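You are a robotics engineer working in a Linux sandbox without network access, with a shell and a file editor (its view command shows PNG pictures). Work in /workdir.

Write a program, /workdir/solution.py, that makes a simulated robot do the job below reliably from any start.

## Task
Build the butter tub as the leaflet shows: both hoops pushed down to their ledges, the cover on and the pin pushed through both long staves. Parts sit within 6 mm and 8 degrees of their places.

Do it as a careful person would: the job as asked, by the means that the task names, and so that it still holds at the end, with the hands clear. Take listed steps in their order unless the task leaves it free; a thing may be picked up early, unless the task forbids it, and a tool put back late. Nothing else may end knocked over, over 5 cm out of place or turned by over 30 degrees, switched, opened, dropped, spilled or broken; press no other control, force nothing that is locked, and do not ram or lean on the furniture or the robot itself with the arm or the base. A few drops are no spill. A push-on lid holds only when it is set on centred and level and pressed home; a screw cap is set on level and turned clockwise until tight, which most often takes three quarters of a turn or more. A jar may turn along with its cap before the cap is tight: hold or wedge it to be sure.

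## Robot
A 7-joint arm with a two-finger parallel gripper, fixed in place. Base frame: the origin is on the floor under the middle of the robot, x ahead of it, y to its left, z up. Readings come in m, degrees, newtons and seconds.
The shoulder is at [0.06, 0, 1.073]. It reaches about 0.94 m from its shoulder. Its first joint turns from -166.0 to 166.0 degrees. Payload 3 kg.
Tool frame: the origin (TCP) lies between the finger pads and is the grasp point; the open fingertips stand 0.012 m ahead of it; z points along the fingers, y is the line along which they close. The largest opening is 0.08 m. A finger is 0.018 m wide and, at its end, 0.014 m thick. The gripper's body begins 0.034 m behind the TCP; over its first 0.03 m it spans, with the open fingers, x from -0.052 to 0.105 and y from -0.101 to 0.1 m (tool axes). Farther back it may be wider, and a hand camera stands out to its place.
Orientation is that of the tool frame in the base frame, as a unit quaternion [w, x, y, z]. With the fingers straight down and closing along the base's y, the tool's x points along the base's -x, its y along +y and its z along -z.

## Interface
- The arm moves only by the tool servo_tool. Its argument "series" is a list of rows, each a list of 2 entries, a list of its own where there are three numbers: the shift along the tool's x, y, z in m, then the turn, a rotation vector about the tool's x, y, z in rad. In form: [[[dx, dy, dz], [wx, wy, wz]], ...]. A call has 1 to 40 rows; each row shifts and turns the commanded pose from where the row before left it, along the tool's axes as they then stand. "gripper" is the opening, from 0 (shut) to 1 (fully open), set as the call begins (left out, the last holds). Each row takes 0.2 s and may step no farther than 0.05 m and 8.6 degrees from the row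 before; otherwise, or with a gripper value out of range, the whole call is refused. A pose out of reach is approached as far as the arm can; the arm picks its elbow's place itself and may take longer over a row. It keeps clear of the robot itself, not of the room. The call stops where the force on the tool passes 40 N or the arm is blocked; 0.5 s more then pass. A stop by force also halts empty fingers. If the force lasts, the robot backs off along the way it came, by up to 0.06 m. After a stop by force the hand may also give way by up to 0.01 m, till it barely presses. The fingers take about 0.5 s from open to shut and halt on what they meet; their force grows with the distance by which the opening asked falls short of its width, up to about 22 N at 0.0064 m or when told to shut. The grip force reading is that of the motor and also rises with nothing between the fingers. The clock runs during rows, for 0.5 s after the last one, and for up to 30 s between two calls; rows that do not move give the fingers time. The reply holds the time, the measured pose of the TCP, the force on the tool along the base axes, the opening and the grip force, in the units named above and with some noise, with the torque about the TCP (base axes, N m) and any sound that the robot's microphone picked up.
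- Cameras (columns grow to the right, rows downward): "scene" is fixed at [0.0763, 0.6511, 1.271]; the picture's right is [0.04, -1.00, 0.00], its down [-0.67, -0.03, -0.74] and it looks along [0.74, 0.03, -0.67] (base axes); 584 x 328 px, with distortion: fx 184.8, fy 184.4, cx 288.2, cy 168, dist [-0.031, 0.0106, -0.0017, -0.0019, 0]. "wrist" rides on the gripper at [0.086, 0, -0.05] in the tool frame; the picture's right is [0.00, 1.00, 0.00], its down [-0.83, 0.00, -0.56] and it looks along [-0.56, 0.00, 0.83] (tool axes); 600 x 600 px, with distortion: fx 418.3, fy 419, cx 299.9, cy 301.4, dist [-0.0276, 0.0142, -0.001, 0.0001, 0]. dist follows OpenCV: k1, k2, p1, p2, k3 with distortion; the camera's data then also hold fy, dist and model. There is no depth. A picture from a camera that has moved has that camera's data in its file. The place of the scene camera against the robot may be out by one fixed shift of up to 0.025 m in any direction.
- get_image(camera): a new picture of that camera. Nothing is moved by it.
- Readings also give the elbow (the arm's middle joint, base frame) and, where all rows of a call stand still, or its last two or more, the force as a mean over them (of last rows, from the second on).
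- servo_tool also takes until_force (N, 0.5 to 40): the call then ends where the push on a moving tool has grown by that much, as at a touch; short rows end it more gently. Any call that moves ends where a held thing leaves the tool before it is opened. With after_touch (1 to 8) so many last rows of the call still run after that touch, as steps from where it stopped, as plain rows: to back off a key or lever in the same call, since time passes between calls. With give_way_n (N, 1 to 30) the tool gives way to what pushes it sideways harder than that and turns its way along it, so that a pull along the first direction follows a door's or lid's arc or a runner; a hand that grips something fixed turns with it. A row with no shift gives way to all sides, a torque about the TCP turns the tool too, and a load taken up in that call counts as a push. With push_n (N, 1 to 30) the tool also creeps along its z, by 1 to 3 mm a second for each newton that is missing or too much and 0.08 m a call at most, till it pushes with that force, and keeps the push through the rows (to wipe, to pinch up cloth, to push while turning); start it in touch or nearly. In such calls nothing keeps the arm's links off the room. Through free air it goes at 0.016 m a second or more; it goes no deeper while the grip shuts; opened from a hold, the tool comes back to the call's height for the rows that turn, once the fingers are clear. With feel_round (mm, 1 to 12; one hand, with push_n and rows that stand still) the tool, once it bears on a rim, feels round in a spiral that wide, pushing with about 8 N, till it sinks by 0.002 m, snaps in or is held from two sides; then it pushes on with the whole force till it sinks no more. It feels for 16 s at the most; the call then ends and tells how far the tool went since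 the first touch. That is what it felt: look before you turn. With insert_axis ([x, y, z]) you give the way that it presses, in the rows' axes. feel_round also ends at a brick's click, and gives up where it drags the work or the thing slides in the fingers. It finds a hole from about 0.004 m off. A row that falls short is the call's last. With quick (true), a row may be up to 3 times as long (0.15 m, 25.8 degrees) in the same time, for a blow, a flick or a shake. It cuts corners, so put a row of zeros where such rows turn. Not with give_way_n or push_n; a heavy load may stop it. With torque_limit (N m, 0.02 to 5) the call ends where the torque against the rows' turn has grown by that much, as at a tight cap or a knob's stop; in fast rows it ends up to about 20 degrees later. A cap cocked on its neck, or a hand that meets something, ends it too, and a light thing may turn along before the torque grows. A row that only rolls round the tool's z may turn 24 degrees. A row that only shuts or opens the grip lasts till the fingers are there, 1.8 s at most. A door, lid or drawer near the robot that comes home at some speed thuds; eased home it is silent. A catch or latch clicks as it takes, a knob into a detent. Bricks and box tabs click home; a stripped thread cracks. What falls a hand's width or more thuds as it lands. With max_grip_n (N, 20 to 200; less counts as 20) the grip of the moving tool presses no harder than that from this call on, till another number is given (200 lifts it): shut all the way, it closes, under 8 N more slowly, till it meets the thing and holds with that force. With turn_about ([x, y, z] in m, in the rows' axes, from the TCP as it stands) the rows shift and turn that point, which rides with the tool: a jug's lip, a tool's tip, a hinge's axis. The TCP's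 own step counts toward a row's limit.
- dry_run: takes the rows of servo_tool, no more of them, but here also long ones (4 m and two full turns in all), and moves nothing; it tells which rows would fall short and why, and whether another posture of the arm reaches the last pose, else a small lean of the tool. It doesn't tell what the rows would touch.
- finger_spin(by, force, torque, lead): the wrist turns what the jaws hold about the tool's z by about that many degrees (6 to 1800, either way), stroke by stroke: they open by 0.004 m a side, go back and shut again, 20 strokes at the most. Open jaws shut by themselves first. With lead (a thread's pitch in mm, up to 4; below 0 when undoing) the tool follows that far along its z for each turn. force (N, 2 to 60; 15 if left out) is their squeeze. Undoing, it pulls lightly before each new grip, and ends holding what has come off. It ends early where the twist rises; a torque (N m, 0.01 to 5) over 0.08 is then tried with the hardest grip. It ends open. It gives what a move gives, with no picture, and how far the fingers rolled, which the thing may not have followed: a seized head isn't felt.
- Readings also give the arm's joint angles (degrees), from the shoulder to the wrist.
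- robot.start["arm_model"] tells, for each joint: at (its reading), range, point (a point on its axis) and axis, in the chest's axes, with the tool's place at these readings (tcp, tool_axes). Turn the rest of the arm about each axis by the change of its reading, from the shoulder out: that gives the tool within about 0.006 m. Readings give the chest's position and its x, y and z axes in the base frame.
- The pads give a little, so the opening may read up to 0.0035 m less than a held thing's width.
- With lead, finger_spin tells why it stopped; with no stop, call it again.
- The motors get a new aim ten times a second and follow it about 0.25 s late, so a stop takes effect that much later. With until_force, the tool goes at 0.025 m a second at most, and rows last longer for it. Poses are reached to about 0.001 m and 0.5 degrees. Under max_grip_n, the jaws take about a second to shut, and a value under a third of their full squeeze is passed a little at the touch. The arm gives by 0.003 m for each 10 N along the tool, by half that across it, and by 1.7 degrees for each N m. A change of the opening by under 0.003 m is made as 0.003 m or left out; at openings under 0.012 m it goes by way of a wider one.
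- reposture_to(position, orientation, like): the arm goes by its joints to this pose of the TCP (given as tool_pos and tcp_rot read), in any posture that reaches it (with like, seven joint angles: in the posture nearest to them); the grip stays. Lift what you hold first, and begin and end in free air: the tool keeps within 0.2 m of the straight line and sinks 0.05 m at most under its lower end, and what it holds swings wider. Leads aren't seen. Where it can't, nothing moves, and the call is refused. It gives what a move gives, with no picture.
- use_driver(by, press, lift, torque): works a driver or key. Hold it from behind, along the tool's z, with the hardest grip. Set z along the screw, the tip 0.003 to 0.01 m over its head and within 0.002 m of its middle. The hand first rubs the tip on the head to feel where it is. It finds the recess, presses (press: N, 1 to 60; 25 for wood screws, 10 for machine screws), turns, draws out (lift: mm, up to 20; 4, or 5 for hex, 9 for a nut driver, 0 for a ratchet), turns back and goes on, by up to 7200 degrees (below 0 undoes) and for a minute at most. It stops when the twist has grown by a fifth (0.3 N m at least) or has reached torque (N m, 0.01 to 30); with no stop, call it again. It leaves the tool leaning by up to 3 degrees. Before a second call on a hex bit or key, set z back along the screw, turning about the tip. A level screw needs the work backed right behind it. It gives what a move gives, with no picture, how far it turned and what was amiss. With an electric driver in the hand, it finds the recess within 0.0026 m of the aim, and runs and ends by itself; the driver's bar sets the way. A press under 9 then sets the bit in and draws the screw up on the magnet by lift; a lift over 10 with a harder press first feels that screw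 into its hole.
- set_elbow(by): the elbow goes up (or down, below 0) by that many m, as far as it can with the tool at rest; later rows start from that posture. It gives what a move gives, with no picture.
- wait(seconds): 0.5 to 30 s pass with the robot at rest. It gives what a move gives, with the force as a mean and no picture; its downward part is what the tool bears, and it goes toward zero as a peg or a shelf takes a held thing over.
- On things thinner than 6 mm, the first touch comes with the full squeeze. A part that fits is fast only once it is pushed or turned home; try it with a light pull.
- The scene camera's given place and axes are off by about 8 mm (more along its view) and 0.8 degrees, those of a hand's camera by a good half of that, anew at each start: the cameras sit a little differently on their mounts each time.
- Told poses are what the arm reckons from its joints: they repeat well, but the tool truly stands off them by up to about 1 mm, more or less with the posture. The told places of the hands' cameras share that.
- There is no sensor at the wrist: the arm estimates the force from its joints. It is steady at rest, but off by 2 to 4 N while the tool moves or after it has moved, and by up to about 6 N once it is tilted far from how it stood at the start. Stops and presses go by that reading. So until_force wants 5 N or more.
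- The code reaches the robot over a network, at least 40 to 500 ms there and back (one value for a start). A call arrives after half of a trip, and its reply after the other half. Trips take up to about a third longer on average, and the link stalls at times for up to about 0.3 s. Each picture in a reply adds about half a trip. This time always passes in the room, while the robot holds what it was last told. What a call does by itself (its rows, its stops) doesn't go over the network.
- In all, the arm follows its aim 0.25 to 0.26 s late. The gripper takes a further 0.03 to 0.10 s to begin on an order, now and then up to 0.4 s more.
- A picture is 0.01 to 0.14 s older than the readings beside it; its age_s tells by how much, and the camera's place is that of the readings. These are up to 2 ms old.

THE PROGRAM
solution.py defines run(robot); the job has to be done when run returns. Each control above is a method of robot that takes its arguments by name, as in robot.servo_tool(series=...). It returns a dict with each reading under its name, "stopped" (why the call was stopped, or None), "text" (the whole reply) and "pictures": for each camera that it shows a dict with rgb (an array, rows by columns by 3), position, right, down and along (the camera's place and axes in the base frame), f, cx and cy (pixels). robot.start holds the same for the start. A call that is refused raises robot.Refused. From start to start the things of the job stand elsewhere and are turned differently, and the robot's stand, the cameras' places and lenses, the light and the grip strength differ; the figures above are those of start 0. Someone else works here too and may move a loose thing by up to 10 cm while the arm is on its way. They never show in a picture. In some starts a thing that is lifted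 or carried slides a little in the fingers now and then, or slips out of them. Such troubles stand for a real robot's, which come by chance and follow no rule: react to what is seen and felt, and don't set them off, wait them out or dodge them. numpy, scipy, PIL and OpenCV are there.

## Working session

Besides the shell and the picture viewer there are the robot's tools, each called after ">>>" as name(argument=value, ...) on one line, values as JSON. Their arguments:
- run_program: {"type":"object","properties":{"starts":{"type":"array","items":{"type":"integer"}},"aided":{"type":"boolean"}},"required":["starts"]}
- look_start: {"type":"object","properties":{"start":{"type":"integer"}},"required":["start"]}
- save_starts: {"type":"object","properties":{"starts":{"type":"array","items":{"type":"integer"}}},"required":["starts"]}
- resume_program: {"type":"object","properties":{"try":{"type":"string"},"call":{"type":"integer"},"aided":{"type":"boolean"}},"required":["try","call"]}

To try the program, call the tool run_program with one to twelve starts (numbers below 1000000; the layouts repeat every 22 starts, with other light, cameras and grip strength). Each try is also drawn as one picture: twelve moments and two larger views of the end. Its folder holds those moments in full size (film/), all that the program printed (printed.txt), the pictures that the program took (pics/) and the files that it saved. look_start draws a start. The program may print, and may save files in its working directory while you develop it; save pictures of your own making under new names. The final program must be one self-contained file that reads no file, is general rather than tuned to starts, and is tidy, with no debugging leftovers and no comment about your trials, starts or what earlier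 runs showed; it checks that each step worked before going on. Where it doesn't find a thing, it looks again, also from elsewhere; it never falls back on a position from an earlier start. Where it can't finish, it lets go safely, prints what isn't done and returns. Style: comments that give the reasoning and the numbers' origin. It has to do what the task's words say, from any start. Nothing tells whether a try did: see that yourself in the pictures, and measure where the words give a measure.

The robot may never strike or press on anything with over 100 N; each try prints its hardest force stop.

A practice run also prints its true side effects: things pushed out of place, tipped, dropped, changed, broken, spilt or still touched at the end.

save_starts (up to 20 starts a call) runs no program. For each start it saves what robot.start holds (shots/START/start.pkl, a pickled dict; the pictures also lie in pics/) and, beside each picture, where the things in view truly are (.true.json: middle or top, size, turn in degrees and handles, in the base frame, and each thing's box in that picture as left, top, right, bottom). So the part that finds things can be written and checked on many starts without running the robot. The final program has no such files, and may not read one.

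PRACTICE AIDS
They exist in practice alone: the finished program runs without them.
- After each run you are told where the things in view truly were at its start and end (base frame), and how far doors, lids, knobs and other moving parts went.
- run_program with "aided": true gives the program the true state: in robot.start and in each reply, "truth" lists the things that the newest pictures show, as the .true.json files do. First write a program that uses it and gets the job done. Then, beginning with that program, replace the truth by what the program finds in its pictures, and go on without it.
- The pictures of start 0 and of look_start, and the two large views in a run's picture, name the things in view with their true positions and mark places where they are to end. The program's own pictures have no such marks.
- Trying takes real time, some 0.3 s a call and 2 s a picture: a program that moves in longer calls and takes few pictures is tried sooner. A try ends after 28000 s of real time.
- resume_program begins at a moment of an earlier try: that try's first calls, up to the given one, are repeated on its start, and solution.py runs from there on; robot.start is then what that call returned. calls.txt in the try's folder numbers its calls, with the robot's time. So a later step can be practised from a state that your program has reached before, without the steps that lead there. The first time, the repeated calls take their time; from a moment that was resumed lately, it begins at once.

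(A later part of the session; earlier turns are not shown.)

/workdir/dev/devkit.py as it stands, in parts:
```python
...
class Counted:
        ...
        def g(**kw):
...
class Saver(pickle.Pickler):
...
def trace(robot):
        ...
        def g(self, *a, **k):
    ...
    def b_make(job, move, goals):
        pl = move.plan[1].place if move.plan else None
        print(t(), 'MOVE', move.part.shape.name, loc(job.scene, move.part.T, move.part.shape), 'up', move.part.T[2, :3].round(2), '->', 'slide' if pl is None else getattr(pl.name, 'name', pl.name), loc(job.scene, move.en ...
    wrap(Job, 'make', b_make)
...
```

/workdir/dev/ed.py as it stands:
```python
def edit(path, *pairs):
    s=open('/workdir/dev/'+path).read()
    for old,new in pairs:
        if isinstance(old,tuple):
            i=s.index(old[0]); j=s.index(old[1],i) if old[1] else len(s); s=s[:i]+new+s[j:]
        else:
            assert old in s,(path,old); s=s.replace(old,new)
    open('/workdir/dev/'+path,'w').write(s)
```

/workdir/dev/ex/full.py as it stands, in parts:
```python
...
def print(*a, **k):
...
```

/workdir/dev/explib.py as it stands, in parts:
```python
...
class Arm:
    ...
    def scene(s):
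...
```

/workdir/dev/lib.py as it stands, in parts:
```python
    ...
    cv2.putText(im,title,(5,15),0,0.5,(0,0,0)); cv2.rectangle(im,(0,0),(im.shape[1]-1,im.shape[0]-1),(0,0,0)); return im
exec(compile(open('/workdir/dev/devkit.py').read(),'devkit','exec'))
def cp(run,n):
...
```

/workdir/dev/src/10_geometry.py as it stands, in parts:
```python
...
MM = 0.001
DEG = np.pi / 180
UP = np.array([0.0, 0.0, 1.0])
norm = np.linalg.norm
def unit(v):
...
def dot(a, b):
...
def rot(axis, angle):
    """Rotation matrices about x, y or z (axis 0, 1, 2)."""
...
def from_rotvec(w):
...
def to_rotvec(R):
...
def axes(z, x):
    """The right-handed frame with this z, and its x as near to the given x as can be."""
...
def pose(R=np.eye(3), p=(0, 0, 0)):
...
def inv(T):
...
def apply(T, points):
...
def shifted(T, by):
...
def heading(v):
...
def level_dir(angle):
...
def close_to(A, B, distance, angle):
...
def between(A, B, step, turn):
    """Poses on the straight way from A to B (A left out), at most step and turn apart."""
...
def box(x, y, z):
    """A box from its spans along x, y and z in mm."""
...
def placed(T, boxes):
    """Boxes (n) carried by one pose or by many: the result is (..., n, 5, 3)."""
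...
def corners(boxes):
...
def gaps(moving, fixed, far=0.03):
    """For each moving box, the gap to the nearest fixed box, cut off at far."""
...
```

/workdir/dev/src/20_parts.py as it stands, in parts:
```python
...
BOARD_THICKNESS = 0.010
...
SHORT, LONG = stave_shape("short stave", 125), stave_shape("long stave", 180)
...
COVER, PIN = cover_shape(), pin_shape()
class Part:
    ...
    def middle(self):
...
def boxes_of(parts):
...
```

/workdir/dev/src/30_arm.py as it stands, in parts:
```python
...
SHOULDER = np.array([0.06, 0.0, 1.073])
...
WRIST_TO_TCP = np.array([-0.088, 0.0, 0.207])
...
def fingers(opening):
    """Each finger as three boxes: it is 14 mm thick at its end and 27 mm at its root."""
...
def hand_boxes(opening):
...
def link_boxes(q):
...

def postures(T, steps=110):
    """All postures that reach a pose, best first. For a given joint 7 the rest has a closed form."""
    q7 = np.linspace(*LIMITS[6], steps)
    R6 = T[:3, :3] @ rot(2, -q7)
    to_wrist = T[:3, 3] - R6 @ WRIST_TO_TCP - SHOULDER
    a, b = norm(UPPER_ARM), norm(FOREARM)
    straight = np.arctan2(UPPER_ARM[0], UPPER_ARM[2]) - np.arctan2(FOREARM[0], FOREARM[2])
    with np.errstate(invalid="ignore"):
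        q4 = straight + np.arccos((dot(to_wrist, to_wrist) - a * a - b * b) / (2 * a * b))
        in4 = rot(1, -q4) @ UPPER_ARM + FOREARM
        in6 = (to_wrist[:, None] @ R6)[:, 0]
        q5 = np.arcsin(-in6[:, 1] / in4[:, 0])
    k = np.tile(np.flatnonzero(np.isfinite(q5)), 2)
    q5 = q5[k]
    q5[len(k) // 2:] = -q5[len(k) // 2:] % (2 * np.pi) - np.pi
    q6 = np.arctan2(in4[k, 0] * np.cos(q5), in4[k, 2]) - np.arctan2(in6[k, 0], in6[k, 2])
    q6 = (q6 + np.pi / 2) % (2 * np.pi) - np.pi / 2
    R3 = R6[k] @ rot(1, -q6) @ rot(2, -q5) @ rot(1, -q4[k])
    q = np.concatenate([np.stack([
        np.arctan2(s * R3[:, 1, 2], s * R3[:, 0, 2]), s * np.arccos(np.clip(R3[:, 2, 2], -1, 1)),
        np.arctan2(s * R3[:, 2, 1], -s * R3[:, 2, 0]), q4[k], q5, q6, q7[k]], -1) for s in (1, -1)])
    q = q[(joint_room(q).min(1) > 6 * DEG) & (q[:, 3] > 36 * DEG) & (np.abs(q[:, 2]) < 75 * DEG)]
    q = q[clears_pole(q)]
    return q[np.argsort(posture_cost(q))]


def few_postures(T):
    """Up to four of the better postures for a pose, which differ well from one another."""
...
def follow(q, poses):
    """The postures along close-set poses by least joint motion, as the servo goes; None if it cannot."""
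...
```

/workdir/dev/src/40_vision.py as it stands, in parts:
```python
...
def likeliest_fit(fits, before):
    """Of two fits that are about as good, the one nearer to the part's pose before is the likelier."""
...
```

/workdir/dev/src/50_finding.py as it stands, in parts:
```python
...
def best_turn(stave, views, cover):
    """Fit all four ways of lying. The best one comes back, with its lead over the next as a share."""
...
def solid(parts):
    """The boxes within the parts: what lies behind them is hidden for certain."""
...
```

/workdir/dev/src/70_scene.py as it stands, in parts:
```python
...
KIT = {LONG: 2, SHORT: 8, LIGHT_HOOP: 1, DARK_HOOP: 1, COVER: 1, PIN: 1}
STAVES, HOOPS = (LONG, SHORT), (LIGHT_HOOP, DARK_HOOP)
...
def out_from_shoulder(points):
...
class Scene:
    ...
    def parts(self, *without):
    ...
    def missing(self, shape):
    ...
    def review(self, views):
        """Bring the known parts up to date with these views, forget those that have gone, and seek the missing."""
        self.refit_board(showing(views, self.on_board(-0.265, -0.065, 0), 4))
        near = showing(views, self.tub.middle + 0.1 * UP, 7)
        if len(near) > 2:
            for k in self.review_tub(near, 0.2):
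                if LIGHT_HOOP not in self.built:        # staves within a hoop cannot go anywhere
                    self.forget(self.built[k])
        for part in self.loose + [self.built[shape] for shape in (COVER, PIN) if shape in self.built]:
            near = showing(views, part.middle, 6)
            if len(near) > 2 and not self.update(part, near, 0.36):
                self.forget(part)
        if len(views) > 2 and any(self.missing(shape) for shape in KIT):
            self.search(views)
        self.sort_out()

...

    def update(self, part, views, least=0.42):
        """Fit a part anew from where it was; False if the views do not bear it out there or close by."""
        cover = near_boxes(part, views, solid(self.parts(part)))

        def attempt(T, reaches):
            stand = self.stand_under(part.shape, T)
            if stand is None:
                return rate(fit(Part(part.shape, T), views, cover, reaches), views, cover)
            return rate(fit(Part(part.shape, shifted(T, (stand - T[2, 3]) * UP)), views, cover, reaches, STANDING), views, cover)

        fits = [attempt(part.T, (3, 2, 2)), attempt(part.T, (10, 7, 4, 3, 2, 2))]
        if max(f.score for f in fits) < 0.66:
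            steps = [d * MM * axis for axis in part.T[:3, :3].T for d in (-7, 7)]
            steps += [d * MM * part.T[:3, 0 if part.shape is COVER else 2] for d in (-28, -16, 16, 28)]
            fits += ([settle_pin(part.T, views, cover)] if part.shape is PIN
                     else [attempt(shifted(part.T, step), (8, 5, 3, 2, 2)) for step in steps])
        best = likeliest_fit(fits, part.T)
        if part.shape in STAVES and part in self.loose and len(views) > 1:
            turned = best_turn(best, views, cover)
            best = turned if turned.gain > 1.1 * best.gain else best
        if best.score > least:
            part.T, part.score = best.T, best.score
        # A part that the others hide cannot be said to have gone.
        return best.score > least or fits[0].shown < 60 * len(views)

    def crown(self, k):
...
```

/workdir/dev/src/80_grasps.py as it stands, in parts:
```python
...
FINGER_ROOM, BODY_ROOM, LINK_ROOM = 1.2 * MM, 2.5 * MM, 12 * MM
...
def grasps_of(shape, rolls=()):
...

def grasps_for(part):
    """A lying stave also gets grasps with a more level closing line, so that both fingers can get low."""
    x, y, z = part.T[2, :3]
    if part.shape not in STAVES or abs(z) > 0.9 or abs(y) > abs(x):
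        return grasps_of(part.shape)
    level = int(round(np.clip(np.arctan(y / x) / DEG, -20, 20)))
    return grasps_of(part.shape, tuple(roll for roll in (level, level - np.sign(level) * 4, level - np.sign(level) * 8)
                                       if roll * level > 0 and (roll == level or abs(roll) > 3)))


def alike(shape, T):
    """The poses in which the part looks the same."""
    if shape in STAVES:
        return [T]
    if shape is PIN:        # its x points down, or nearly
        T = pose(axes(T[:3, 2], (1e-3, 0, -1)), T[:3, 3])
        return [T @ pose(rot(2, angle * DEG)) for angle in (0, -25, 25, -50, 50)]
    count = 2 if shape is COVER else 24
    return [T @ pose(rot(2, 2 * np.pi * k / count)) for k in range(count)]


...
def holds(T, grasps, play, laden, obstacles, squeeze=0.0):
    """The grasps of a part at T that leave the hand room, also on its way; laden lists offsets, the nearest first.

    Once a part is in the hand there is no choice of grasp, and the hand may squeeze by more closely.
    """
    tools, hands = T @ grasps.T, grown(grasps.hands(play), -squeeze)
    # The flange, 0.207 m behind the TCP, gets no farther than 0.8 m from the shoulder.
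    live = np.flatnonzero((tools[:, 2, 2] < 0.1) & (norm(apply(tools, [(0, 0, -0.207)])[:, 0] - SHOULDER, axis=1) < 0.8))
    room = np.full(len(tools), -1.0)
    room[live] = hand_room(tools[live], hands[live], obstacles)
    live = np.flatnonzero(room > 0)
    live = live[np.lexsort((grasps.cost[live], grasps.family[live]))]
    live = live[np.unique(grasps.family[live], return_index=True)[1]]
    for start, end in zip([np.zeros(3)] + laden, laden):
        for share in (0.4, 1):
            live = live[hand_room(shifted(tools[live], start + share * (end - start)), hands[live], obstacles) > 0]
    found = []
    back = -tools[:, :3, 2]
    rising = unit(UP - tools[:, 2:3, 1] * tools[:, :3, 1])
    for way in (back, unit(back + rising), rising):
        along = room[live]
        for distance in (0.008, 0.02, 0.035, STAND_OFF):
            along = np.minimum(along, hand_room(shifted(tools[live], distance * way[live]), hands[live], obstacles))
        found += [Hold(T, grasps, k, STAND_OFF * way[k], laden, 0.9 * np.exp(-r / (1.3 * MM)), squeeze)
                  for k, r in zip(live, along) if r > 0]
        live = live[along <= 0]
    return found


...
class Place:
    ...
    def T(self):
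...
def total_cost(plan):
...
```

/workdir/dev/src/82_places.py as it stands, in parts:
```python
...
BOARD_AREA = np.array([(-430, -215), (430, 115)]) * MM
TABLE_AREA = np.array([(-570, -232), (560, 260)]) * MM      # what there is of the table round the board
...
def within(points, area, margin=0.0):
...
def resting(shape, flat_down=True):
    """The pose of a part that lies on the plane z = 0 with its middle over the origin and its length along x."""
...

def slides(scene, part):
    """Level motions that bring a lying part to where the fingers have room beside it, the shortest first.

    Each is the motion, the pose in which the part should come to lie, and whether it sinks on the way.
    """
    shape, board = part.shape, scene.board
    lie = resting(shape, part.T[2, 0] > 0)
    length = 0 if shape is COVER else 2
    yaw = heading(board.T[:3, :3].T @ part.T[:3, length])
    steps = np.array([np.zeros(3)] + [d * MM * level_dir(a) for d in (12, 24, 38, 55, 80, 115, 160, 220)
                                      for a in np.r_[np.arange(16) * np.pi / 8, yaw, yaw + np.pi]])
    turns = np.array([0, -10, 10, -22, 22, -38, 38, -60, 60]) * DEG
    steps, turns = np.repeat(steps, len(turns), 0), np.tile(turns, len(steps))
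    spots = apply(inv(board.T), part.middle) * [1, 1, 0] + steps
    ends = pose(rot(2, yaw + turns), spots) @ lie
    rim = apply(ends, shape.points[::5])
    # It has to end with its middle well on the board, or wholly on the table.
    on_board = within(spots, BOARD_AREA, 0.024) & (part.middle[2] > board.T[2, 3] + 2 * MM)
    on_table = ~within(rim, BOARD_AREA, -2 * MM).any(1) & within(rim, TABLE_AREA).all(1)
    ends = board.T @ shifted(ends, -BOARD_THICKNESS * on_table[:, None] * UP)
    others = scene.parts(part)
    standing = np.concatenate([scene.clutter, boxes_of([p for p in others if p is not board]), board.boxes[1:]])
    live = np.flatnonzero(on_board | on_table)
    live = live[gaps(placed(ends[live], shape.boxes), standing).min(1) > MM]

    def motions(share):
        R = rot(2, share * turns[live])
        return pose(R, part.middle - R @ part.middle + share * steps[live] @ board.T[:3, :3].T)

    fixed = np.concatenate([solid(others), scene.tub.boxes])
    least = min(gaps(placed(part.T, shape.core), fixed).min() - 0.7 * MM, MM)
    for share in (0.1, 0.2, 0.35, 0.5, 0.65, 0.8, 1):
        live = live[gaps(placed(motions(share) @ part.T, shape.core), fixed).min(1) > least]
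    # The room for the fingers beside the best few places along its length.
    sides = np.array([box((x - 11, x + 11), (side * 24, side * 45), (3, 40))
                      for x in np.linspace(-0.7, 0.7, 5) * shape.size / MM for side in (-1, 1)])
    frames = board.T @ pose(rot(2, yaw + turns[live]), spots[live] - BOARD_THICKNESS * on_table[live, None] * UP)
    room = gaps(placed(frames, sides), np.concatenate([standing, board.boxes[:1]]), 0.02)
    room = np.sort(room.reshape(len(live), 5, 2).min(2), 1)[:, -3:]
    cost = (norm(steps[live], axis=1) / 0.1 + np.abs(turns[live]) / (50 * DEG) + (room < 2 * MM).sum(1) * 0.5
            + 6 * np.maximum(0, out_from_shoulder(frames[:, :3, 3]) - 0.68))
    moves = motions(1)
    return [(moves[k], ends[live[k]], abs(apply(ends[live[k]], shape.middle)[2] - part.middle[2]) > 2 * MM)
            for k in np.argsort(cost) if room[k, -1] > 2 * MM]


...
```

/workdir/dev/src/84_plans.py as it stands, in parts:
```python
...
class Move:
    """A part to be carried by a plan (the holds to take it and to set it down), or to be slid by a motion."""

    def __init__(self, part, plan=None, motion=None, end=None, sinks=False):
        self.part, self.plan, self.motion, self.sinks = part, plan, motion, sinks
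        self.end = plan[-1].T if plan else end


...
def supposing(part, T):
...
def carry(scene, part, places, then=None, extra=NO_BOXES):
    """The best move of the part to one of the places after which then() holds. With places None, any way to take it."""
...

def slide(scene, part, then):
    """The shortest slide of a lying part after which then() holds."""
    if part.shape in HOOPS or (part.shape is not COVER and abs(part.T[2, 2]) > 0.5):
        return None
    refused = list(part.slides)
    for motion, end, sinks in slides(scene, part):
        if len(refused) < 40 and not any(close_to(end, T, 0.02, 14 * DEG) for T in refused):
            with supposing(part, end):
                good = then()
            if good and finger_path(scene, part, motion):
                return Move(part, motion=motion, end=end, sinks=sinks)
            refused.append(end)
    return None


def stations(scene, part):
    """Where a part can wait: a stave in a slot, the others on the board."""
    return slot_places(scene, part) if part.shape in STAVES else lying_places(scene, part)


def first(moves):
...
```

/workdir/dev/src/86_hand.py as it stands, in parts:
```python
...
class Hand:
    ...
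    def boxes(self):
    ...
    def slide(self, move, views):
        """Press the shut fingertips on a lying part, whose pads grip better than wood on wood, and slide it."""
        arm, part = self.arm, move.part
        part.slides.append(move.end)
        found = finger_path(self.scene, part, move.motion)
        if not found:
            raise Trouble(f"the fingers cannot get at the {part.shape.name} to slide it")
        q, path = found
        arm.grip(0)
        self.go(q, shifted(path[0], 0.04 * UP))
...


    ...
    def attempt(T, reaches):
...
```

```bash
cd /workdir/dev; cat > t5.py <<'EOF'
from lib import *
run='035_start7'
job=cp(run,753); sc=job.scene; arm=job.arm; hand=job.hand
st=[p for p in sc.loose if p.shape is SHORT][0]
print(apply(inv(sc.board.T),SHOULDER), heading(sc.board.T[:3,:3].T@st.T[:3,2])/DEG, apply(inv(sc.board.T),sc.leaflet.middle))
for flat in (True,False):
  for x in (-300,-240,-160,-80):
    row=[]
    for yaw in range(0,360,20):
        L=pose(rot(2,yaw*DEG),(x*MM,0,-0.01))@resting(SHORT,flat)
        y=0.117-apply(L,SHORT.points)[:,1].min()
        res='-'
        for dy in (0.003,0.012,0.025):
            e=sc.board.T@shifted(L,(0,y+dy,0))
            with supposing(st,e): g=carry(sc,st,None)
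            if g: res='%.1f/%d'%(total_cost(g.plan),dy*1e3); break
        row.append(f'{yaw}:{res}')
    print(flat,x,' '.join(row))
EOF
python t5.py
```

```text
[ 0.0031 -0.6581  0.3436] 173.66191269749623 [0.1059 0.337  0.0776]
True -300 0:- 20:- 40:- 60:- 80:- 100:- 120:- 140:- 160:- 180:- 200:- 220:- 240:- 260:- 280:- 300:- 320:- 340:-
True -240 0:- 20:- 40:- 60:- 80:- 100:2.6/12 120:- 140:- 160:- 180:- 200:- 220:- 240:- 260:- 280:- 300:- 320:- 340:-
True -160 0:- 20:- 40:- 60:1.9/3 80:1.1/3 100:1.6/12 120:- 140:- 160:- 180:- 200:- 220:- 240:- 260:1.4/3 280:1.9/3 300:- 320:- 340:-
True -80 0:- 20:- 40:2.0/12 60:- 80:- 100:- 120:- 140:- 160:- 180:- 200:- 220:2.0/12 240:- 260:- 280:- 300:- 320:- 340:-
False -300 0:- 20:- 40:- 60:- 80:- 100:- 120:- 140:- 160:- 180:- 200:- 220:- 240:- 260:- 280:- 300:- 320:- 340:-
False -240 0:- 20:- 40:- 60:- 80:- 100:- 120:- 140:- 160:- 180:- 200:- 220:- 240:- 260:- 280:- 300:- 320:- 340:-
False -160 0:- 20:- 40:- 60:2.8/12 80:1.3/3 100:1.9/12 120:- 140:- 160:- 180:- 200:- 220:- 240:- 260:1.5/3 280:- 300:- 320:- 340:-
False -80 0:- 20:- 40:3.8/12 60:- 80:- 100:- 120:- 140:- 160:- 180:- 200:- 220:- 240:- 260:- 280:- 300:- 320:- 340:-
```

```bash
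cd /workdir/dev; cat > t5.py <<'EOF'
from lib import *
import lib
run='035_start7'
job=cp(run,753); sc=job.scene; arm=job.arm; hand=job.hand
st=[p for p in sc.loose if p.shape is SHORT][0]
print((apply(inv(sc.board.T),corners(sc.leaflet.boxes)[0])*1e3).round())
lib.grasps_for=lambda p: grasps_of(p.shape,(-12,-9,-5,5,9,12))
for flat in (True,False):
  for x in (-300,-240,-200,-160,-120,-80):
    row=[]
    for yaw in range(0,360,20):
        L=pose(rot(2,yaw*DEG),(x*MM,0,-0.01))@resting(SHORT,flat)
        y=0.117-apply(L,SHORT.points)[:,1].min()
        res='-'
        for dy in (0.003,0.012,0.02,0.025):
            e=sc.board.T@shifted(L,(0,y+dy,0))
            with supposing(st,e): g=carry(sc,st,None)
            if g: res='%.1f/%d'%(total_cost(g.plan),dy*1e3); break
        row.append(f'{yaw}:{res}')
    print(flat,x,' '.join(row))
EOF
python t5.py; python v.py 035_start7 700 720 740 | tail -1; cat v.py
```

```text
[[ -90.  147.  -27.]
 [-121.  309.  259.]
 [-115.  278. -104.]
 [-147.  440.  182.]
 [ 359.  234.  -26.]
 [ 327.  396.  259.]
 [ 333.  366. -104.]
 [ 301.  527.  182.]]
True -300 0:- 20:- 40:- 60:- 80:- 100:- 120:- 140:- 160:- 180:- 200:- 220:- 240:- 260:- 280:- 300:- 320:- 340:-
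True -240 0:- 20:- 40:- 60:- 80:- 100:2.3/12 120:- 140:- 160:- 180:- 200:- 220:- 240:- 260:- 280:2.7/3 300:3.9/20 320:- 340:-
True -200 0:- 20:- 40:- 60:- 80:2.1/3 100:1.7/3 120:- 140:- 160:- 180:- 200:- 220:- 240:- 260:2.3/3 280:1.5/3 300:- 320:- 340:-
True -160 0:- 20:- 40:- 60:1.6/3 80:1.1/3 100:1.6/12 120:- 140:- 160:- 180:- 200:- 220:- 240:2.1/3 260:1.4/3 280:1.8/3 300:- 320:- 340:-
True -120 0:- 20:- 40:1.6/3 60:1.6/3 80:- 100:- 120:- 140:- 160:- 180:- 200:- 220:1.8/3 240:2.0/3 260:2.5/12 280:- 300:- 320:- 340:-
True -80 0:- 20:- 40:1.9/12 60:3.4/20 80:- 100:- 120:- 140:- 160:- 180:- 200:- 220:3.6/3 240:- 260:- 280:- 300:- 320:- 340:-
False -300 0:- 20:- 40:- 60:- 80:- 100:- 120:- 140:- 160:- 180:- 200:- 220:- 240:- 260:- 280:- 300:- 320:- 340:-
False -240 0:- 20:- 40:- 60:- 80:3.2/25 100:3.0/20 120:- 140:- 160:- 180:- 200:- 220:- 240:- 260:- 280:- 300:- 320:- 340:-
False -200 0:- 20:- 40:- 60:- 80:2.6/3 100:1.5/3 120:- 140:- 160:- 180:2.7/20 200:- 220:- 240:- 260:- 280:2.3/20 300:- 320:- 340:-
False -160 0:- 20:- 40:- 60:2.4/3 80:1.3/3 100:1.9/12 120:- 140:- 160:- 180:- 200:- 220:- 240:- 260:1.5/3 280:- 300:- 320:- 340:-
False -120 0:- 20:3.0/20 40:2.0/20 60:2.6/3 80:2.2/12 100:- 120:- 140:- 160:- 180:- 200:- 220:- 240:2.0/12 260:- 280:- 300:- 320:- 340:-
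False -80 0:- 20:2.6/25 40:3.8/12 60:- 80:- 100:- 120:- 140:- 160:- 180:- 200:- 220:- 240:- 260:- 280:- 300:- 320:- 340:-
from lib import *
run=sys.argv[1]; m=picmap(run)
ims=[]
for c in sys.argv[2:]:
    im=cv2.imread(f'/workdir/runs/{run}/pics/{m[int(c)]:03d}_wrist.png'); cv2.putText(im,c,(5,25),0,0.8,(0,0,255),2); ims.append(im)
mont(ims,3,'/workdir/pics/a.png',1,0.75 if len(ims)>2 else 1)Traceback (most recent call last):
  File "/workdir/dev/v.py", line 5, in <module>
    im=cv2.imread(f'/workdir/runs/{run}/pics/{m[int(c)]:03d}_wrist.png'); cv2.putText(im,c,(5,25),0,0.8,(0,0,255),2); ims.append(im)
                                              ~^^^^^^^^
KeyError: 720
```

```bash
cd /workdir/dev; cat > e1.py <<'EOF'
from ed import edit
edit('src/82_places.py',
(('def slides(scene, part):',None),'''def slides(scene, part):
    """Level slides that bring a lying part to where the fingers have room beside it, the shortest first.

    Each is the run of motions on its way, the pose in which the part should come to lie, and whether it sinks on the way.
    """
    shape, board = part.shape, scene.board
    lie = resting(shape, part.T[2, 0] > 0)
    length = 0 if shape is COVER else 2
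    yaw = heading(board.T[:3, :3].T @ part.T[:3, length])
    steps = [np.zeros(3)] + [d * MM * level_dir(a) for d in (12, 24, 38, 55, 80, 115, 160, 220)
                             for a in np.r_[np.arange(0, 360, 22.5 if d < 50 else 11.25) * DEG, yaw, yaw + np.pi]]
    # The part turns evenly on its way, or mostly at the end, where it may have more room.
    turns = [(0, 1)] + [(sign * a * DEG, lag) for a in (10, 22, 38, 55, 72, 90) for sign in (-1, 1) for lag in (1, 3)]
    steps, (turns, lags) = np.repeat(steps, len(turns), 0), np.tile(turns, (len(steps), 1)).T
    spots = apply(inv(board.T), part.middle) * [1, 1, 0] + steps
    ends = pose(rot(2, yaw + turns), spots) @ lie
    rim = apply(ends, shape.points[::5])
    # It has to end with its middle well on the board, or wholly on the table.
    on_board = within(spots, BOARD_AREA, 0.024) & (part.middle[2] > board.T[2, 3] + 2 * MM)
    on_table = ~within(rim, BOARD_AREA, -2 * MM).any(1) & within(rim, TABLE_AREA).all(1)
    ends = board.T @ shifted(ends, -BOARD_THICKNESS * on_table[:, None] * UP)
    others = scene.parts(part)
    standing = np.concatenate([scene.clutter, boxes_of([p for p in others if p is not board]), board.boxes[1:]])
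    live = np.flatnonzero(on_board | on_table)
    live = live[gaps(placed(ends[live], shape.boxes), standing).min(1) > MM]

    def motions(which, share):
        R = rot(2, share ** lags[which] * turns[which])
        shift = (1 - (1 - share) ** lags[which])[..., None] * steps[which]
        return pose(R, part.middle - R @ part.middle + shift @ board.T[:3, :3].T)

    fixed = np.concatenate([solid(others), scene.tub.boxes])
    least = min(gaps(placed(part.T, shape.core), fixed).min() - 0.7 * MM, MM)
    for share in (0.1, 0.2, 0.35, 0.5, 0.65, 0.8, 0.9, 1):
        live = live[gaps(placed(motions(live, share) @ part.T, shape.core), fixed).min(1) > least]
    # The room for the fingers beside the best few places along its length.
    sides = np.array([box((x - 11, x + 11), (side * 24, side * 45), (3, 40))
                      for x in np.linspace(-0.7, 0.7, 5) * shape.size / MM for side in (-1, 1)])
    frames = board.T @ pose(rot(2, yaw + turns[live]), spots[live] - BOARD_THICKNESS * on_table[live, None] * UP)
    room = gaps(placed(frames, sides), np.concatenate([standing, board.boxes[:1]]), 0.02)
    room = np.sort(room.reshape(len(live), 5, 2).min(2), 1)[:, -3:]
    # The hand can lean along the part, so one that points at the robot may lie 0.1 m farther out.
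    outward = (frames[:, :3, 3] - SHOULDER) * [1, 1, 0]
    reach = norm(outward, axis=1) - 0.1 * np.abs(dot(unit(outward), frames[:, :3, 0]))
    cost = (norm(steps[live], axis=1) / 0.1 + np.abs(turns[live]) / (50 * DEG) + 0.15 * lags[live] + 0.5 * (room < 2 * MM).sum(1)
            + 6 * np.maximum(0, reach - 0.64) + 60 * np.maximum(0, reach - 0.77))
    for k in live[np.argsort(np.where(room[:, -1] > 2 * MM, cost, np.inf))[:(room[:, -1] > 2 * MM).sum()]]:
        yield motions(k, np.linspace(0, 1, 13)), ends[k], abs(apply(ends[k], shape.middle)[2] - part.middle[2]) > 2 * MM


def finger_path(scene, part, motions):
    """A posture over the part and the tool's poses by which the shut fingertips press on it and slide it; or None."""
    shape = part.shape
    if shape in STAVES and part.T[2, 0] > 0:
        points = [(14, 0, 30), (11, 0, 75), (8, 0, shape.height / MM - 17)]
    elif shape in STAVES:                       # between the two places on which it rests
        points = [(0, 0, z) for z in np.linspace(66, shape.height / MM - 22, 3)]
    else:
        points = [(x, 0, 32) for x in (-22, 0, 22)] if shape is COVER else [(0, 0, z) for z in (40, 90, 158)]
    points = apply(part.T, np.array(points) * MM) + (shape is PIN) * np.outer((5, 5, 9.9), UP) * MM
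    length = unit(part.T[:3, 0 if shape is COVER else 2] * [1, 1, 0])
    # Pressed where it moves the most, the part turns with the fingers.
    turns = abs(to_rotvec(motions[-1, :3, :3])[2]) > DEG
    order = np.argsort(-norm(apply(motions[-1], points) - points, axis=1)) if turns else (1, 0, 2)
    tool, obstacles = hand_boxes(0.0), scene.obstacles(part)
    for lean, point, across in product((0, 18, -18, 32, -32, 44, -44), points[list(order)], (0, 180, 90, 270, 45, 135, 225, 315)):
        closing = rot(2, across * DEG) @ length
        way = from_rotvec(lean * DEG * closing) @ -UP
        side = np.cross(closing, way)
        path = motions @ pose(axes(way, side), point - 0.012 * way + 9 * MM * np.sign(np.round(side[2], 3)) * side)
        above = shifted(path[0], 0.04 * UP)
        poses = np.concatenate([between(above, path[0], 0.02, 1), path, [shifted(path[-1], 0.04 * UP)]])
        if in_reach(poses).all() and gaps(placed(poses, tool), obstacles).min() > 1.5 * MM:
            for q in few_postures(above):
                if follow(q, poses) is not None:
                    return q, path
    return None
'''))
edit('src/30_arm.py',('''def postures(T, steps=110):''','''def in_reach(T):
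    """A quick test for many poses: the flange, 0.207 m behind the TCP, gets no farther than 0.8 m from the shoulder."""
    return norm(T[..., :3, 3] - WRIST_TO_TCP[2] * T[..., :3, 2] - SHOULDER, axis=-1) < 0.8


def postures(T, steps=110):'''))
edit('src/80_grasps.py',('''    # The flange, 0.207 m behind the TCP, gets no farther than 0.8 m from the shoulder.
    live = np.flatnonzero((tools[:, 2, 2] < 0.1) & (norm(apply(tools, [(0, 0, -0.207)])[:, 0] - SHOULDER, axis=1) < 0.8))
''','''    live = np.flatnonzero((tools[:, 2, 2] < 0.1) & in_reach(tools))
'''),
(('''def grasps_for(part):''','def alike'),'''def grasps_for(part):
    """A lying stave also gets grasps with a more level closing line, so that both fingers can get low.

    Far out, the hand may have to lean across the stave to reach it at all.
    """
    x, y, z = part.T[2, :3]
    if part.shape not in STAVES or abs(z) > 0.9 or abs(y) > abs(x):
        return grasps_of(part.shape)
    level = int(round(np.clip(np.arctan(y / x) / DEG, -20, 20)))
    rolls = {roll for roll in (level, level - np.sign(level) * 4, level - np.sign(level) * 8)
             if roll * level > 0 and (roll == level or abs(roll) > 3)}
    if out_from_shoulder(part.middle) > 0.76:
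        rolls |= {-10, -5, 5, 10}
    return grasps_of(part.shape, tuple(sorted(rolls)))


'''))
edit('src/84_plans.py',
(('def slide(scene, part, then):','def stations'),'''def slide(scene, part, then):
    """The shortest slide of a lying part after which then() holds."""
    if part.shape in HOOPS or (part.shape is not COVER and abs(part.T[2, 2]) > 0.5):
        return None
    refused = list(part.slides)
    for motions, end, sinks in slides(scene, part):
        if len(refused) > 60:
            break
        if not any(close_to(end, T, 0.015, 14 * DEG) for T in refused):
            with supposing(part, end):
                good = then()
            if good and finger_path(scene, part, motions):
                return Move(part, motions=motions, end=end, sinks=sinks)
            refused.append(end)
    return None


'''),
('or to be slid by a motion."""','or to be slid by a run of motions."""'),
('plan=None, motion=None,','plan=None, motions=None,'),
('self.motion, self.sinks = part, plan, motion, sinks','self.motions, self.sinks = part, plan, motions, sinks'))
edit('src/86_hand.py',('move.motion)','move.motions)'))
edit('src/70_scene.py',
('''        best = likeliest_fit(fits, part.T)
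        if part.shape in STAVES and part in self.loose and len(views) > 1:
            turned = best_turn(best, views, cover)
            best = turned if turned.gain > 1.1 * best.gain else best
        if best.score > least:
            part.T, part.score = best.T, best.score
        # A part that the others hide cannot be said to have gone.
        return best.score > least or fits[0].shown < 60 * len(views)
''','''        best = likeliest_fit([f for f in fits if not self.sunken(f)], part.T)
        if best and part.shape in STAVES and part in self.loose and len(views) > 1:
            turned = best_turn(best, views, cover)
            best = turned if turned.gain > 1.1 * best.gain and not self.sunken(turned) else best
        if best and best.score > least:
            part.T, part.score = best.T, best.score
            return True
        # A part that the others hide cannot be said to have gone.
        return attempt(part.T, ()).shown < 60 * len(views)
'''),
('''    def update(self, part, views, least=0.42):''','''    def sunken(self, part):
        """Whether the part would reach into the board or the table, by more than a fit can be off."""
        points = apply(part.T, part.shape.points)
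        ground = self.floor + BOARD_THICKNESS * within(apply(inv(self.board.T), points), BOARD_AREA, 6 * MM)
        return (points[:, 2] < ground - 4.5 * MM).any()

    def update(self, part, views, least=0.42):'''))
EOF
python e1.py; cat > t5.py <<'EOF'
from lib import *
run='035_start7'
job=cp(run,753); sc=job.scene; arm=job.arm; hand=job.hand
st=[p for p in sc.loose if p.shape is SHORT][0]
t=time.time()
k=0; refused=[]
for m,e,s in slides(sc,st):
    if any(close_to(e,T,0.015,14*DEG) for T in refused): continue
    refused.append(e)
    with supposing(st,e): g=carry(sc,st,None)
    if g: 
        fp=finger_path(sc,st,m)
        print(len(refused),(apply(inv(sc.board.T)@e,SHORT.middle)*1e3).round(),round(to_rotvec(m[-1,:3,:3])[2]/DEG),total_cost(g.plan),fp and (inv(st.T)@fp[1][0])[:3,1:].T); k+=1
    if k>12: break
print(len(refused),time.time()-t)
EOF
python t5.py
```

```text
19 [-200.  182.   -3.] 90 2.2295896721660515 None
21 [-218.  194.   -3.] -72 1.709577724070979 None
24 [-278.  182.   -3.] -55 2.348014227415594 None
27 [-172.  188.   -3.] 90 1.348343092705132 None
28 [-172.  188.   -3.] -90 1.050581877735992 None
29 [-200.  182.   -3.] 72 2.550575926644542 None
31 [-172.  188.   -3.] 72 2.230262616472469 None
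50 [-218.  194.   -3.] -90 1.9927119908732356 None
223 6.524654865264893
```

```bash
cd /workdir/dev; cat > t5.py <<'EOF'
from lib import *
run='035_start7'
job=cp(run,753); sc=job.scene; arm=job.arm; hand=job.hand
part=st=[p for p in sc.loose if p.shape is SHORT][0]
for motions,e,s in slides(sc,st):
    mid=(apply(inv(sc.board.T)@e,SHORT.middle)*1e3).round(); a=round(to_rotvec(motions[-1,:3,:3])[2]/DEG)
    if (mid[0],a) not in ((-218,-72),(-278,-55),(-200,72)) or not 181<mid[1]<195: continue
    print(mid,a)
    points=apply(part.T,np.array([(14, 0, 30), (11, 0, 75), (8, 0,108)])*MM); length=unit(part.T[:3,2]*[1,1,0])
    tool, obstacles = hand_boxes(0.0), sc.obstacles(part)
    for lean, k, across in product((18, -18, 32, -32, 44, -44), range(3), (0, 180, 90, 270, 45, 135, 225, 315)):
        point=points[k]
        closing = rot(2, across * DEG) @ length
        way = from_rotvec(lean * DEG * closing) @ -UP
        side = np.cross(closing, way)
        path = motions @ pose(axes(way, side), point - 0.012 * way + 9 * MM * np.sign(np.round(side[2], 3)) * side)
        above = shifted(path[0], 0.04 * UP)
        poses = np.concatenate([between(above, path[0], 0.02, 1), path, [shifted(path[-1], 0.04 * UP)]])
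        if in_reach(poses).all():
            g=gaps(placed(poses, tool), obstacles).min()
            P=few_postures(above)
            def far(q):
                return max([0]+[n for n in range(1,len(poses)+1) if follow(q,poses[:n]) is not None])
            print(' ',lean,k,across,'gap %.1f'%(g*1e3),[( (q/DEG).round().astype(int).tolist(),far(q)) for q in P[:2]] if g>.0015 else '',[len(postures(T)) for T in path[::4]])
EOF
python t5.py
```

```text
[-218.  194.   -3.] -72
  32 0 225 gap -17.3  [9, 20, 21, 1]
  -32 0 45 gap -15.5  [23, 24, 21, 1]
  44 0 225 gap -30.8  [21, 31, 32, 12]
  -44 0 45 gap -25.3  [34, 45, 32, 12]
[-278.  182.   -3.] -55
  32 0 225 gap -16.4  [9, 18, 21, 12]
  -32 0 45 gap -15.4  [23, 23, 21, 12]
  44 0 225 gap -22.4  [21, 27, 34, 18]
  -44 0 45 gap -25.2  [34, 44, 34, 16]
[-218.  194.   -3.] -72
  32 0 225 gap -17.3  [9, 4, 15, 1]
  -32 0 45 gap -17.2  [23, 15, 18, 1]
  44 0 225 gap -30.3  [21, 11, 20, 12]
  -44 0 45 gap -23.3  [34, 25, 30, 12]
[-200.  182.   -3.] 72
  32 2 180 gap -17.3  [13, 19, 6, 9]
  -32 2 0 gap -19.1  [13, 21, 19, 12]
  44 0 135 gap -31.8  [8, 15, 21, 0]
  44 1 180 gap -26.0  [29, 25, 10, 0]
  44 2 180 gap -25.2  [20, 27, 16, 13]
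  -44 0 315 gap -26.5  [6, 15, 21, 0]
  -44 1 0 gap -27.2  [29, 36, 23, 0]
  -44 2 0 gap -29.5  [20, 36, 30, 14]
[-278.  182.   -3.] -55
  32 0 225 gap -17.2  [9, 5, 13, 12]
  -32 0 45 gap -11.0  [23, 15, 16, 12]
  44 0 225 gap -24.7  [21, 11, 18, 18]
  -44 0 45 gap -23.2  [34, 25, 28, 16]
[-200.  182.   -3.] 72
  32 2 180 gap -19.9  [13, 0, 14, 9]
  -32 2 0 gap -16.1  [13, 0, 14, 12]
  44 1 180 gap -28.5  [29, 24, 21, 0]
  44 2 180 gap -30.4  [20, 15, 23, 13]
  -44 1 0 gap -27.2  [29, 25, 27, 0]
  -44 2 0 gap -29.5  [20, 15, 28, 14]
```

```bash
cd /workdir/dev; sed -i "s|            print(' ',lean,k.*|            B=placed(poses,tool); G=np.array([gaps(B,o[None]) for o in obstacles]); j,i,b=np.unravel_index(G.argmin(),G.shape); print(' ',lean,k,across,'gap %.1f'%(g*1e3),'obs',j,(apply(inv(sc.board.T),obstacles[j,3])*1e3).round(),(obstacles[j,4]*1e3).round(),'pose',i,'box',b)|" t5.py; python t5.py | head -12; cat >> t5.py <<'EOF'
print(apply(inv(sc.board.T),sc.strays[0]))
EOF
python t5.py | tail -2
```

```text
[-218.  194.   -3.] -72
  32 0 225 gap -17.3 obs 4 [-249.   98.   19.] [33.  3. 29.] pose 15 box 9
  -32 0 45 gap -15.5 obs 31 [-265.    5.   11.] [135.  31.  11.] pose 7 box 10
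  44 0 225 gap -30.8 obs 4 [-249.   98.   19.] [33.  3. 29.] pose 14 box 9
  -44 0 45 gap -25.3 obs 31 [-265.    5.   11.] [135.  31.  11.] pose 7 box 10
[-278.  182.   -3.] -55
  32 0 225 gap -16.4 obs 4 [-249.   98.   19.] [33.  3. 29.] pose 15 box 9
  -32 0 45 gap -15.4 obs 31 [-265.    5.   11.] [135.  31.  11.] pose 8 box 10
  44 0 225 gap -22.4 obs 4 [-249.   98.   19.] [33.  3. 29.] pose 15 box 9
  -44 0 45 gap -25.2 obs 31 [-265.    5.   11.] [135.  31.  11.] pose 8 box 10
[-218.  194.   -3.] -72
  32 0 225 gap -17.3 obs 4 [-249.   98.   19.] [33.  3. 29.] pose 15 box 9
[[-0.2207  0.1074  0.0124]
 [-0.2775  0.0887  0.0455]]
```

```bash
cd /workdir/dev; cat > e1.py <<'EOF'
from ed import edit
edit('src/70_scene.py',('if len(views) > 2 and any(self.missing(shape) for shape in KIT):','if len(views) > 2:'))
edit('src/82_places.py',('''            for q in few_postures(above):
                if follow(q, poses) is not None:
                    return q, path
''','''            for q in few_postures(above):
                run = follow(q, poses)
                if run is not None and gaps(link_boxes(run), obstacles).min() > LINK_ROOM:
                    return q, path
'''))
edit('devkit.py',("'slide' if pl is None","'slide %.0f' % (to_rotvec(move.motions[-1, :3, :3])[2] / DEG) if pl is None"))
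EOF
python e1.py; cat > t5.py <<'EOF'
from lib import *
run='035_start7'
job=cp(run,753); sc=job.scene; arm=job.arm; hand=job.hand
st=[p for p in sc.loose if p.shape is SHORT][0]
sc.strays=sc.strays[:0]
t=time.time()
k=0; refused=[]
for m,e,s in slides(sc,st):
    if any(close_to(e,T,0.015,14*DEG) for T in refused): continue
    refused.append(e)
    with supposing(st,e): g=carry(sc,st,None)
    if g: 
        fp=finger_path(sc,st,m)
        print(len(refused),(apply(inv(sc.board.T)@e,SHORT.middle)*1e3).round(),round(to_rotvec(m[-1,:3,:3])[2]/DEG),total_cost(g.plan),fp and (inv(st.T)@fp[1][0])[:3,1:].T.tolist()); k+=1
    if k>12: break
print(len(refused),time.time()-t)
EOF
python t5.py | cut -c1-250; python build.py ex/res.py 035_start7 753
```

```text
6 [-224.  178.   -3.] -38 1.7923459401323345 [[0.02241739150536505, -0.7067558902850376, 0.7071022359547796], [-0.9560353984394818, 0.19170115080723754, 0.22191661876862906], [0.02810396348951627, 0.0038284922269679056, 0.0333794764590046]]
7 [-239.  181.   -3.] -55 1.131119101045502 None
12 [-200.  182.   -3.] -72 1.0020911830051837 None
13 [-253.  178.   -3.] -38 1.8986080726979297 None
16 [-172.  188.   -3.] -72 1.0306890957012198 None
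17 [-218.  194.   -3.] -55 1.8298129565728949 None
18 [-200.  182.   -3.] -90 1.038812664407106 None
19 [-200.  182.   -3.] 90 1.2289366939218913 None
21 [-218.  194.   -3.] -72 1.0887693022220635 None
22 [-285.  174.   -3.] -38 2.594900646698523 None
24 [-278.  182.   -3.] -55 1.145765432999556 None
27 [-172.  188.   -3.] 90 1.2554634805795002 None
28 [-172.  188.   -3.] -90 1.050581877735992 None
28 1.5277304649353027
```

>>> resume_program(try="035_start7", call=753, aided=true)

```text
start 7: the program ran to its end; ended at 1615 s after 370 calls; force stops 0; side effects: none; picture: runs/036_start7/film.png
truly, at the start (base frame, m): long stave middle [0.232, 0.793, 0.733], turned -30.0 degrees; short stave middle [0.361, 0.587, 0.758], turned -135.0 degrees; short stave middle [0.171, 0.704, 0.736], turned 20.0 degrees; short stave middle [0.441, 0.536, 0.736], turned -11.0 degrees; short stave middle [0.24, 0.559, 0.792], turned -45.0 degrees; long stave middle [0.255, 0.721, 0.766], turned -135.0 degrees; short stave middle [0.456, 0.737, 0.727], turned 155.0 degrees; short stave middle [0.395, 0.705, 0.736], turned -77.0 degrees; short stave middle [0.163, 0.636, 0.792], turned -45.0 degrees; short stave middle [0.224, 0.646, 0.751], turned -126.0 degrees; light hoop middle [0.665, 0.361, 0.738], turned -45.0 degrees; dark hoop middle [0.719, 0.07, 0.738], turned 30.0 degrees; tub cover middle [0.82, 0.253, 0.746], turned 40.0 degrees; locking pin middle [0.501, 0.287, 0.738], turned 118.0 degrees
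truly, at the end (base frame, m): long stave middle [0.481, 0.511, 0.825], turned 135.0 degrees; short stave middle [0.552, 0.522, 0.797], turned 62.0 degrees; short stave middle [0.532, 0.405, 0.797], turned -82.0 degrees; short stave middle [0.579, 0.495, 0.797], turned 26.0 degrees; short stave middle [0.515, 0.528, 0.797], turned 98.0 degrees; long stave middle [0.567, 0.423, 0.825], turned -45.0 degrees; short stave middle [0.495, 0.412, 0.797], turned -118.0 degrees; short stave middle [0.468, 0.439, 0.797], turned -154.0 degrees; short stave middle [0.585, 0.457, 0.797], turned -9.0 degrees; short stave middle [0.463, 0.477, 0.797], turned 171.0 degrees; light hoop middle [0.523, 0.467, 0.798], turned -29.0 degrees; dark hoop middle [0.719, 0.07, 0.738], turned 30.0 degrees; tub cover middle [0.82, 0.253, 0.746], turned 40.0 degrees; locking pin middle [0.501, 0.287, 0.738], turned 118.0 degrees; tub bottom middle [0.524, 0.467, 0.744], turned -45.0 degrees; stave board middle [0.488, 0.431, 0.736], turned -45.0 degrees
t=1484 cpu=19
[1030 t1484 c20] MOVE light hoop (175,25,9) up [ 0. -0.  1.] -> light hoop (0,0,133) c0.3
   update light hoop True s0.54 2 [-0.2  0.3  0. ] [0. 0. 0.]
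  take w5 at [69.  0. 21.] way [ 0.  0. -1.] down -1.00 
[1047 t1513 c20] Trouble: the light hoop seems to have moved
checkpoint 1047  t=1513 cpu=20
[1047 t1513 c21] MOVE light hoop (175,25,9) up [-0.  0.  1.] -> light hoop (0,0,133) c0.3
   update light hoop False s0.54 2 [0. 0. 0.] [0. 0. 0.]
   tub True s0.51 [-0.2  0.2 -0. ] [-0.   0.  -0.1]
   tub True s0.52 [-0.  0. -0.] [-0.  0. -0.]
  TUB doubt [] 0:0.74(-1.2,0.8) 1:0.67(-1.2,0.6) 2:0.58(-1.5,-0.3) 3:0.62(-1.3,0.2) 4:0.72(-1.5,0.5) 5:0.76(-1.4,-0.3) 6:0.36(-6.4,1.7) 7:0.63(-1.0,-0.4) 8:0.54(-0.7,0.1) 9:0.35(-1.1,-0.3)
   update light hoop False s0.54 6 [0. 0. 0.] [0. 0. 0.]
   update cover True s0.73 3 [ 0.  -0.1 -0.1] [-0.3 -0.1  0.1]
   update pin True s0.62 6 [ 0.2 -0.   0.3] [ 0.1 -0.1 -1.7]
[1079 t1551 c24] SEARCH 7 missing {} strays 0 UNSEEN [] UNTRUE []
[1079 t1551 c24] Trouble: the light hoop was not where it had been seen
checkpoint 1079  t=1551 cpu=24
[1079 t1551 c24] MOVE light hoop (165,-55,8) up [-0.  0.  1.] -> light hoop (1,1,133) c0.4
   update light hoop True s0.64 2 [-0.1  0.2 -0. ] [-0.2 -0.2  0. ]
  take w5 at [69.  0. 21.] way [ 0.  0. -1.] down -1.00 
   glance [ 0.  -0.   0.2]
   held s0.68   [1101 t1584 c25] in hand gap 4.4 True [-0.9 -0.8  0.6] [-0.2 -0.  -0. ]
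   held s0.83   [1106 t1591 c25] in hand gap 4.4 True [-0.3  0.1  0.2] [-0. -0. -0.]
   tub True s0.57 [-0.2 -0.2 -0. ] [-0.  0.  0.]
   held s0.80   [1109 t1595 c25] in hand gap 4.4 True [ 0.4  0.2 -0.3] [ 0.  -0.1  0. ]
   tub True s0.55 [ 0.1 -0.1  0. ] [-0.  0.  0.]
   held s0.75   [1112 t1599 c25] in hand gap 4.4 True [-0.3 -0.1  0.2] [-0.   0.2  0. ]
   tub True s0.57 [-0.1  0.1  0. ] [-0. -0.  0.]
   tub True s0.49 [ 0.2  0.  -0. ] [-0.   0.  -0.1]
   tub True s0.57 [ 0. -0. -0.] [-0. -0. -0.]
  TUB doubt [] 0:0.71(-1.3,0.9) 1:0.75(-1.3,-0.1) 2:0.68(-1.5,0.2) 3:0.70(-1.4,-0.2) 4:0.74(-1.3,-0.2) 5:0.78(-1.6,-0.4) 6:0.35(-0.6,1.3) 7:0.60(-1.0,0.1) 8:0.79(-1.5,0.2) 9:0.54(-1.2,0.0)
checkpoint 1123  t=1615 cpu=26
['pushing the light hoop down', 'putting the dark hoop on', 'pushing the dark hoop down', 'putting the cover on', 'putting the pin on']
[('light hoop', [0.523, 0.467, 0.798], 1), ('dark hoop', [0.719, 0.07, 0.738], 0), ('tub cover', [0.82, 0.253, 0.746], 0), ('locking pin', [0.501, 0.287, 0.738], 2), ('tub bottom', [0.524, 0.467, 0.744], 0)]
```

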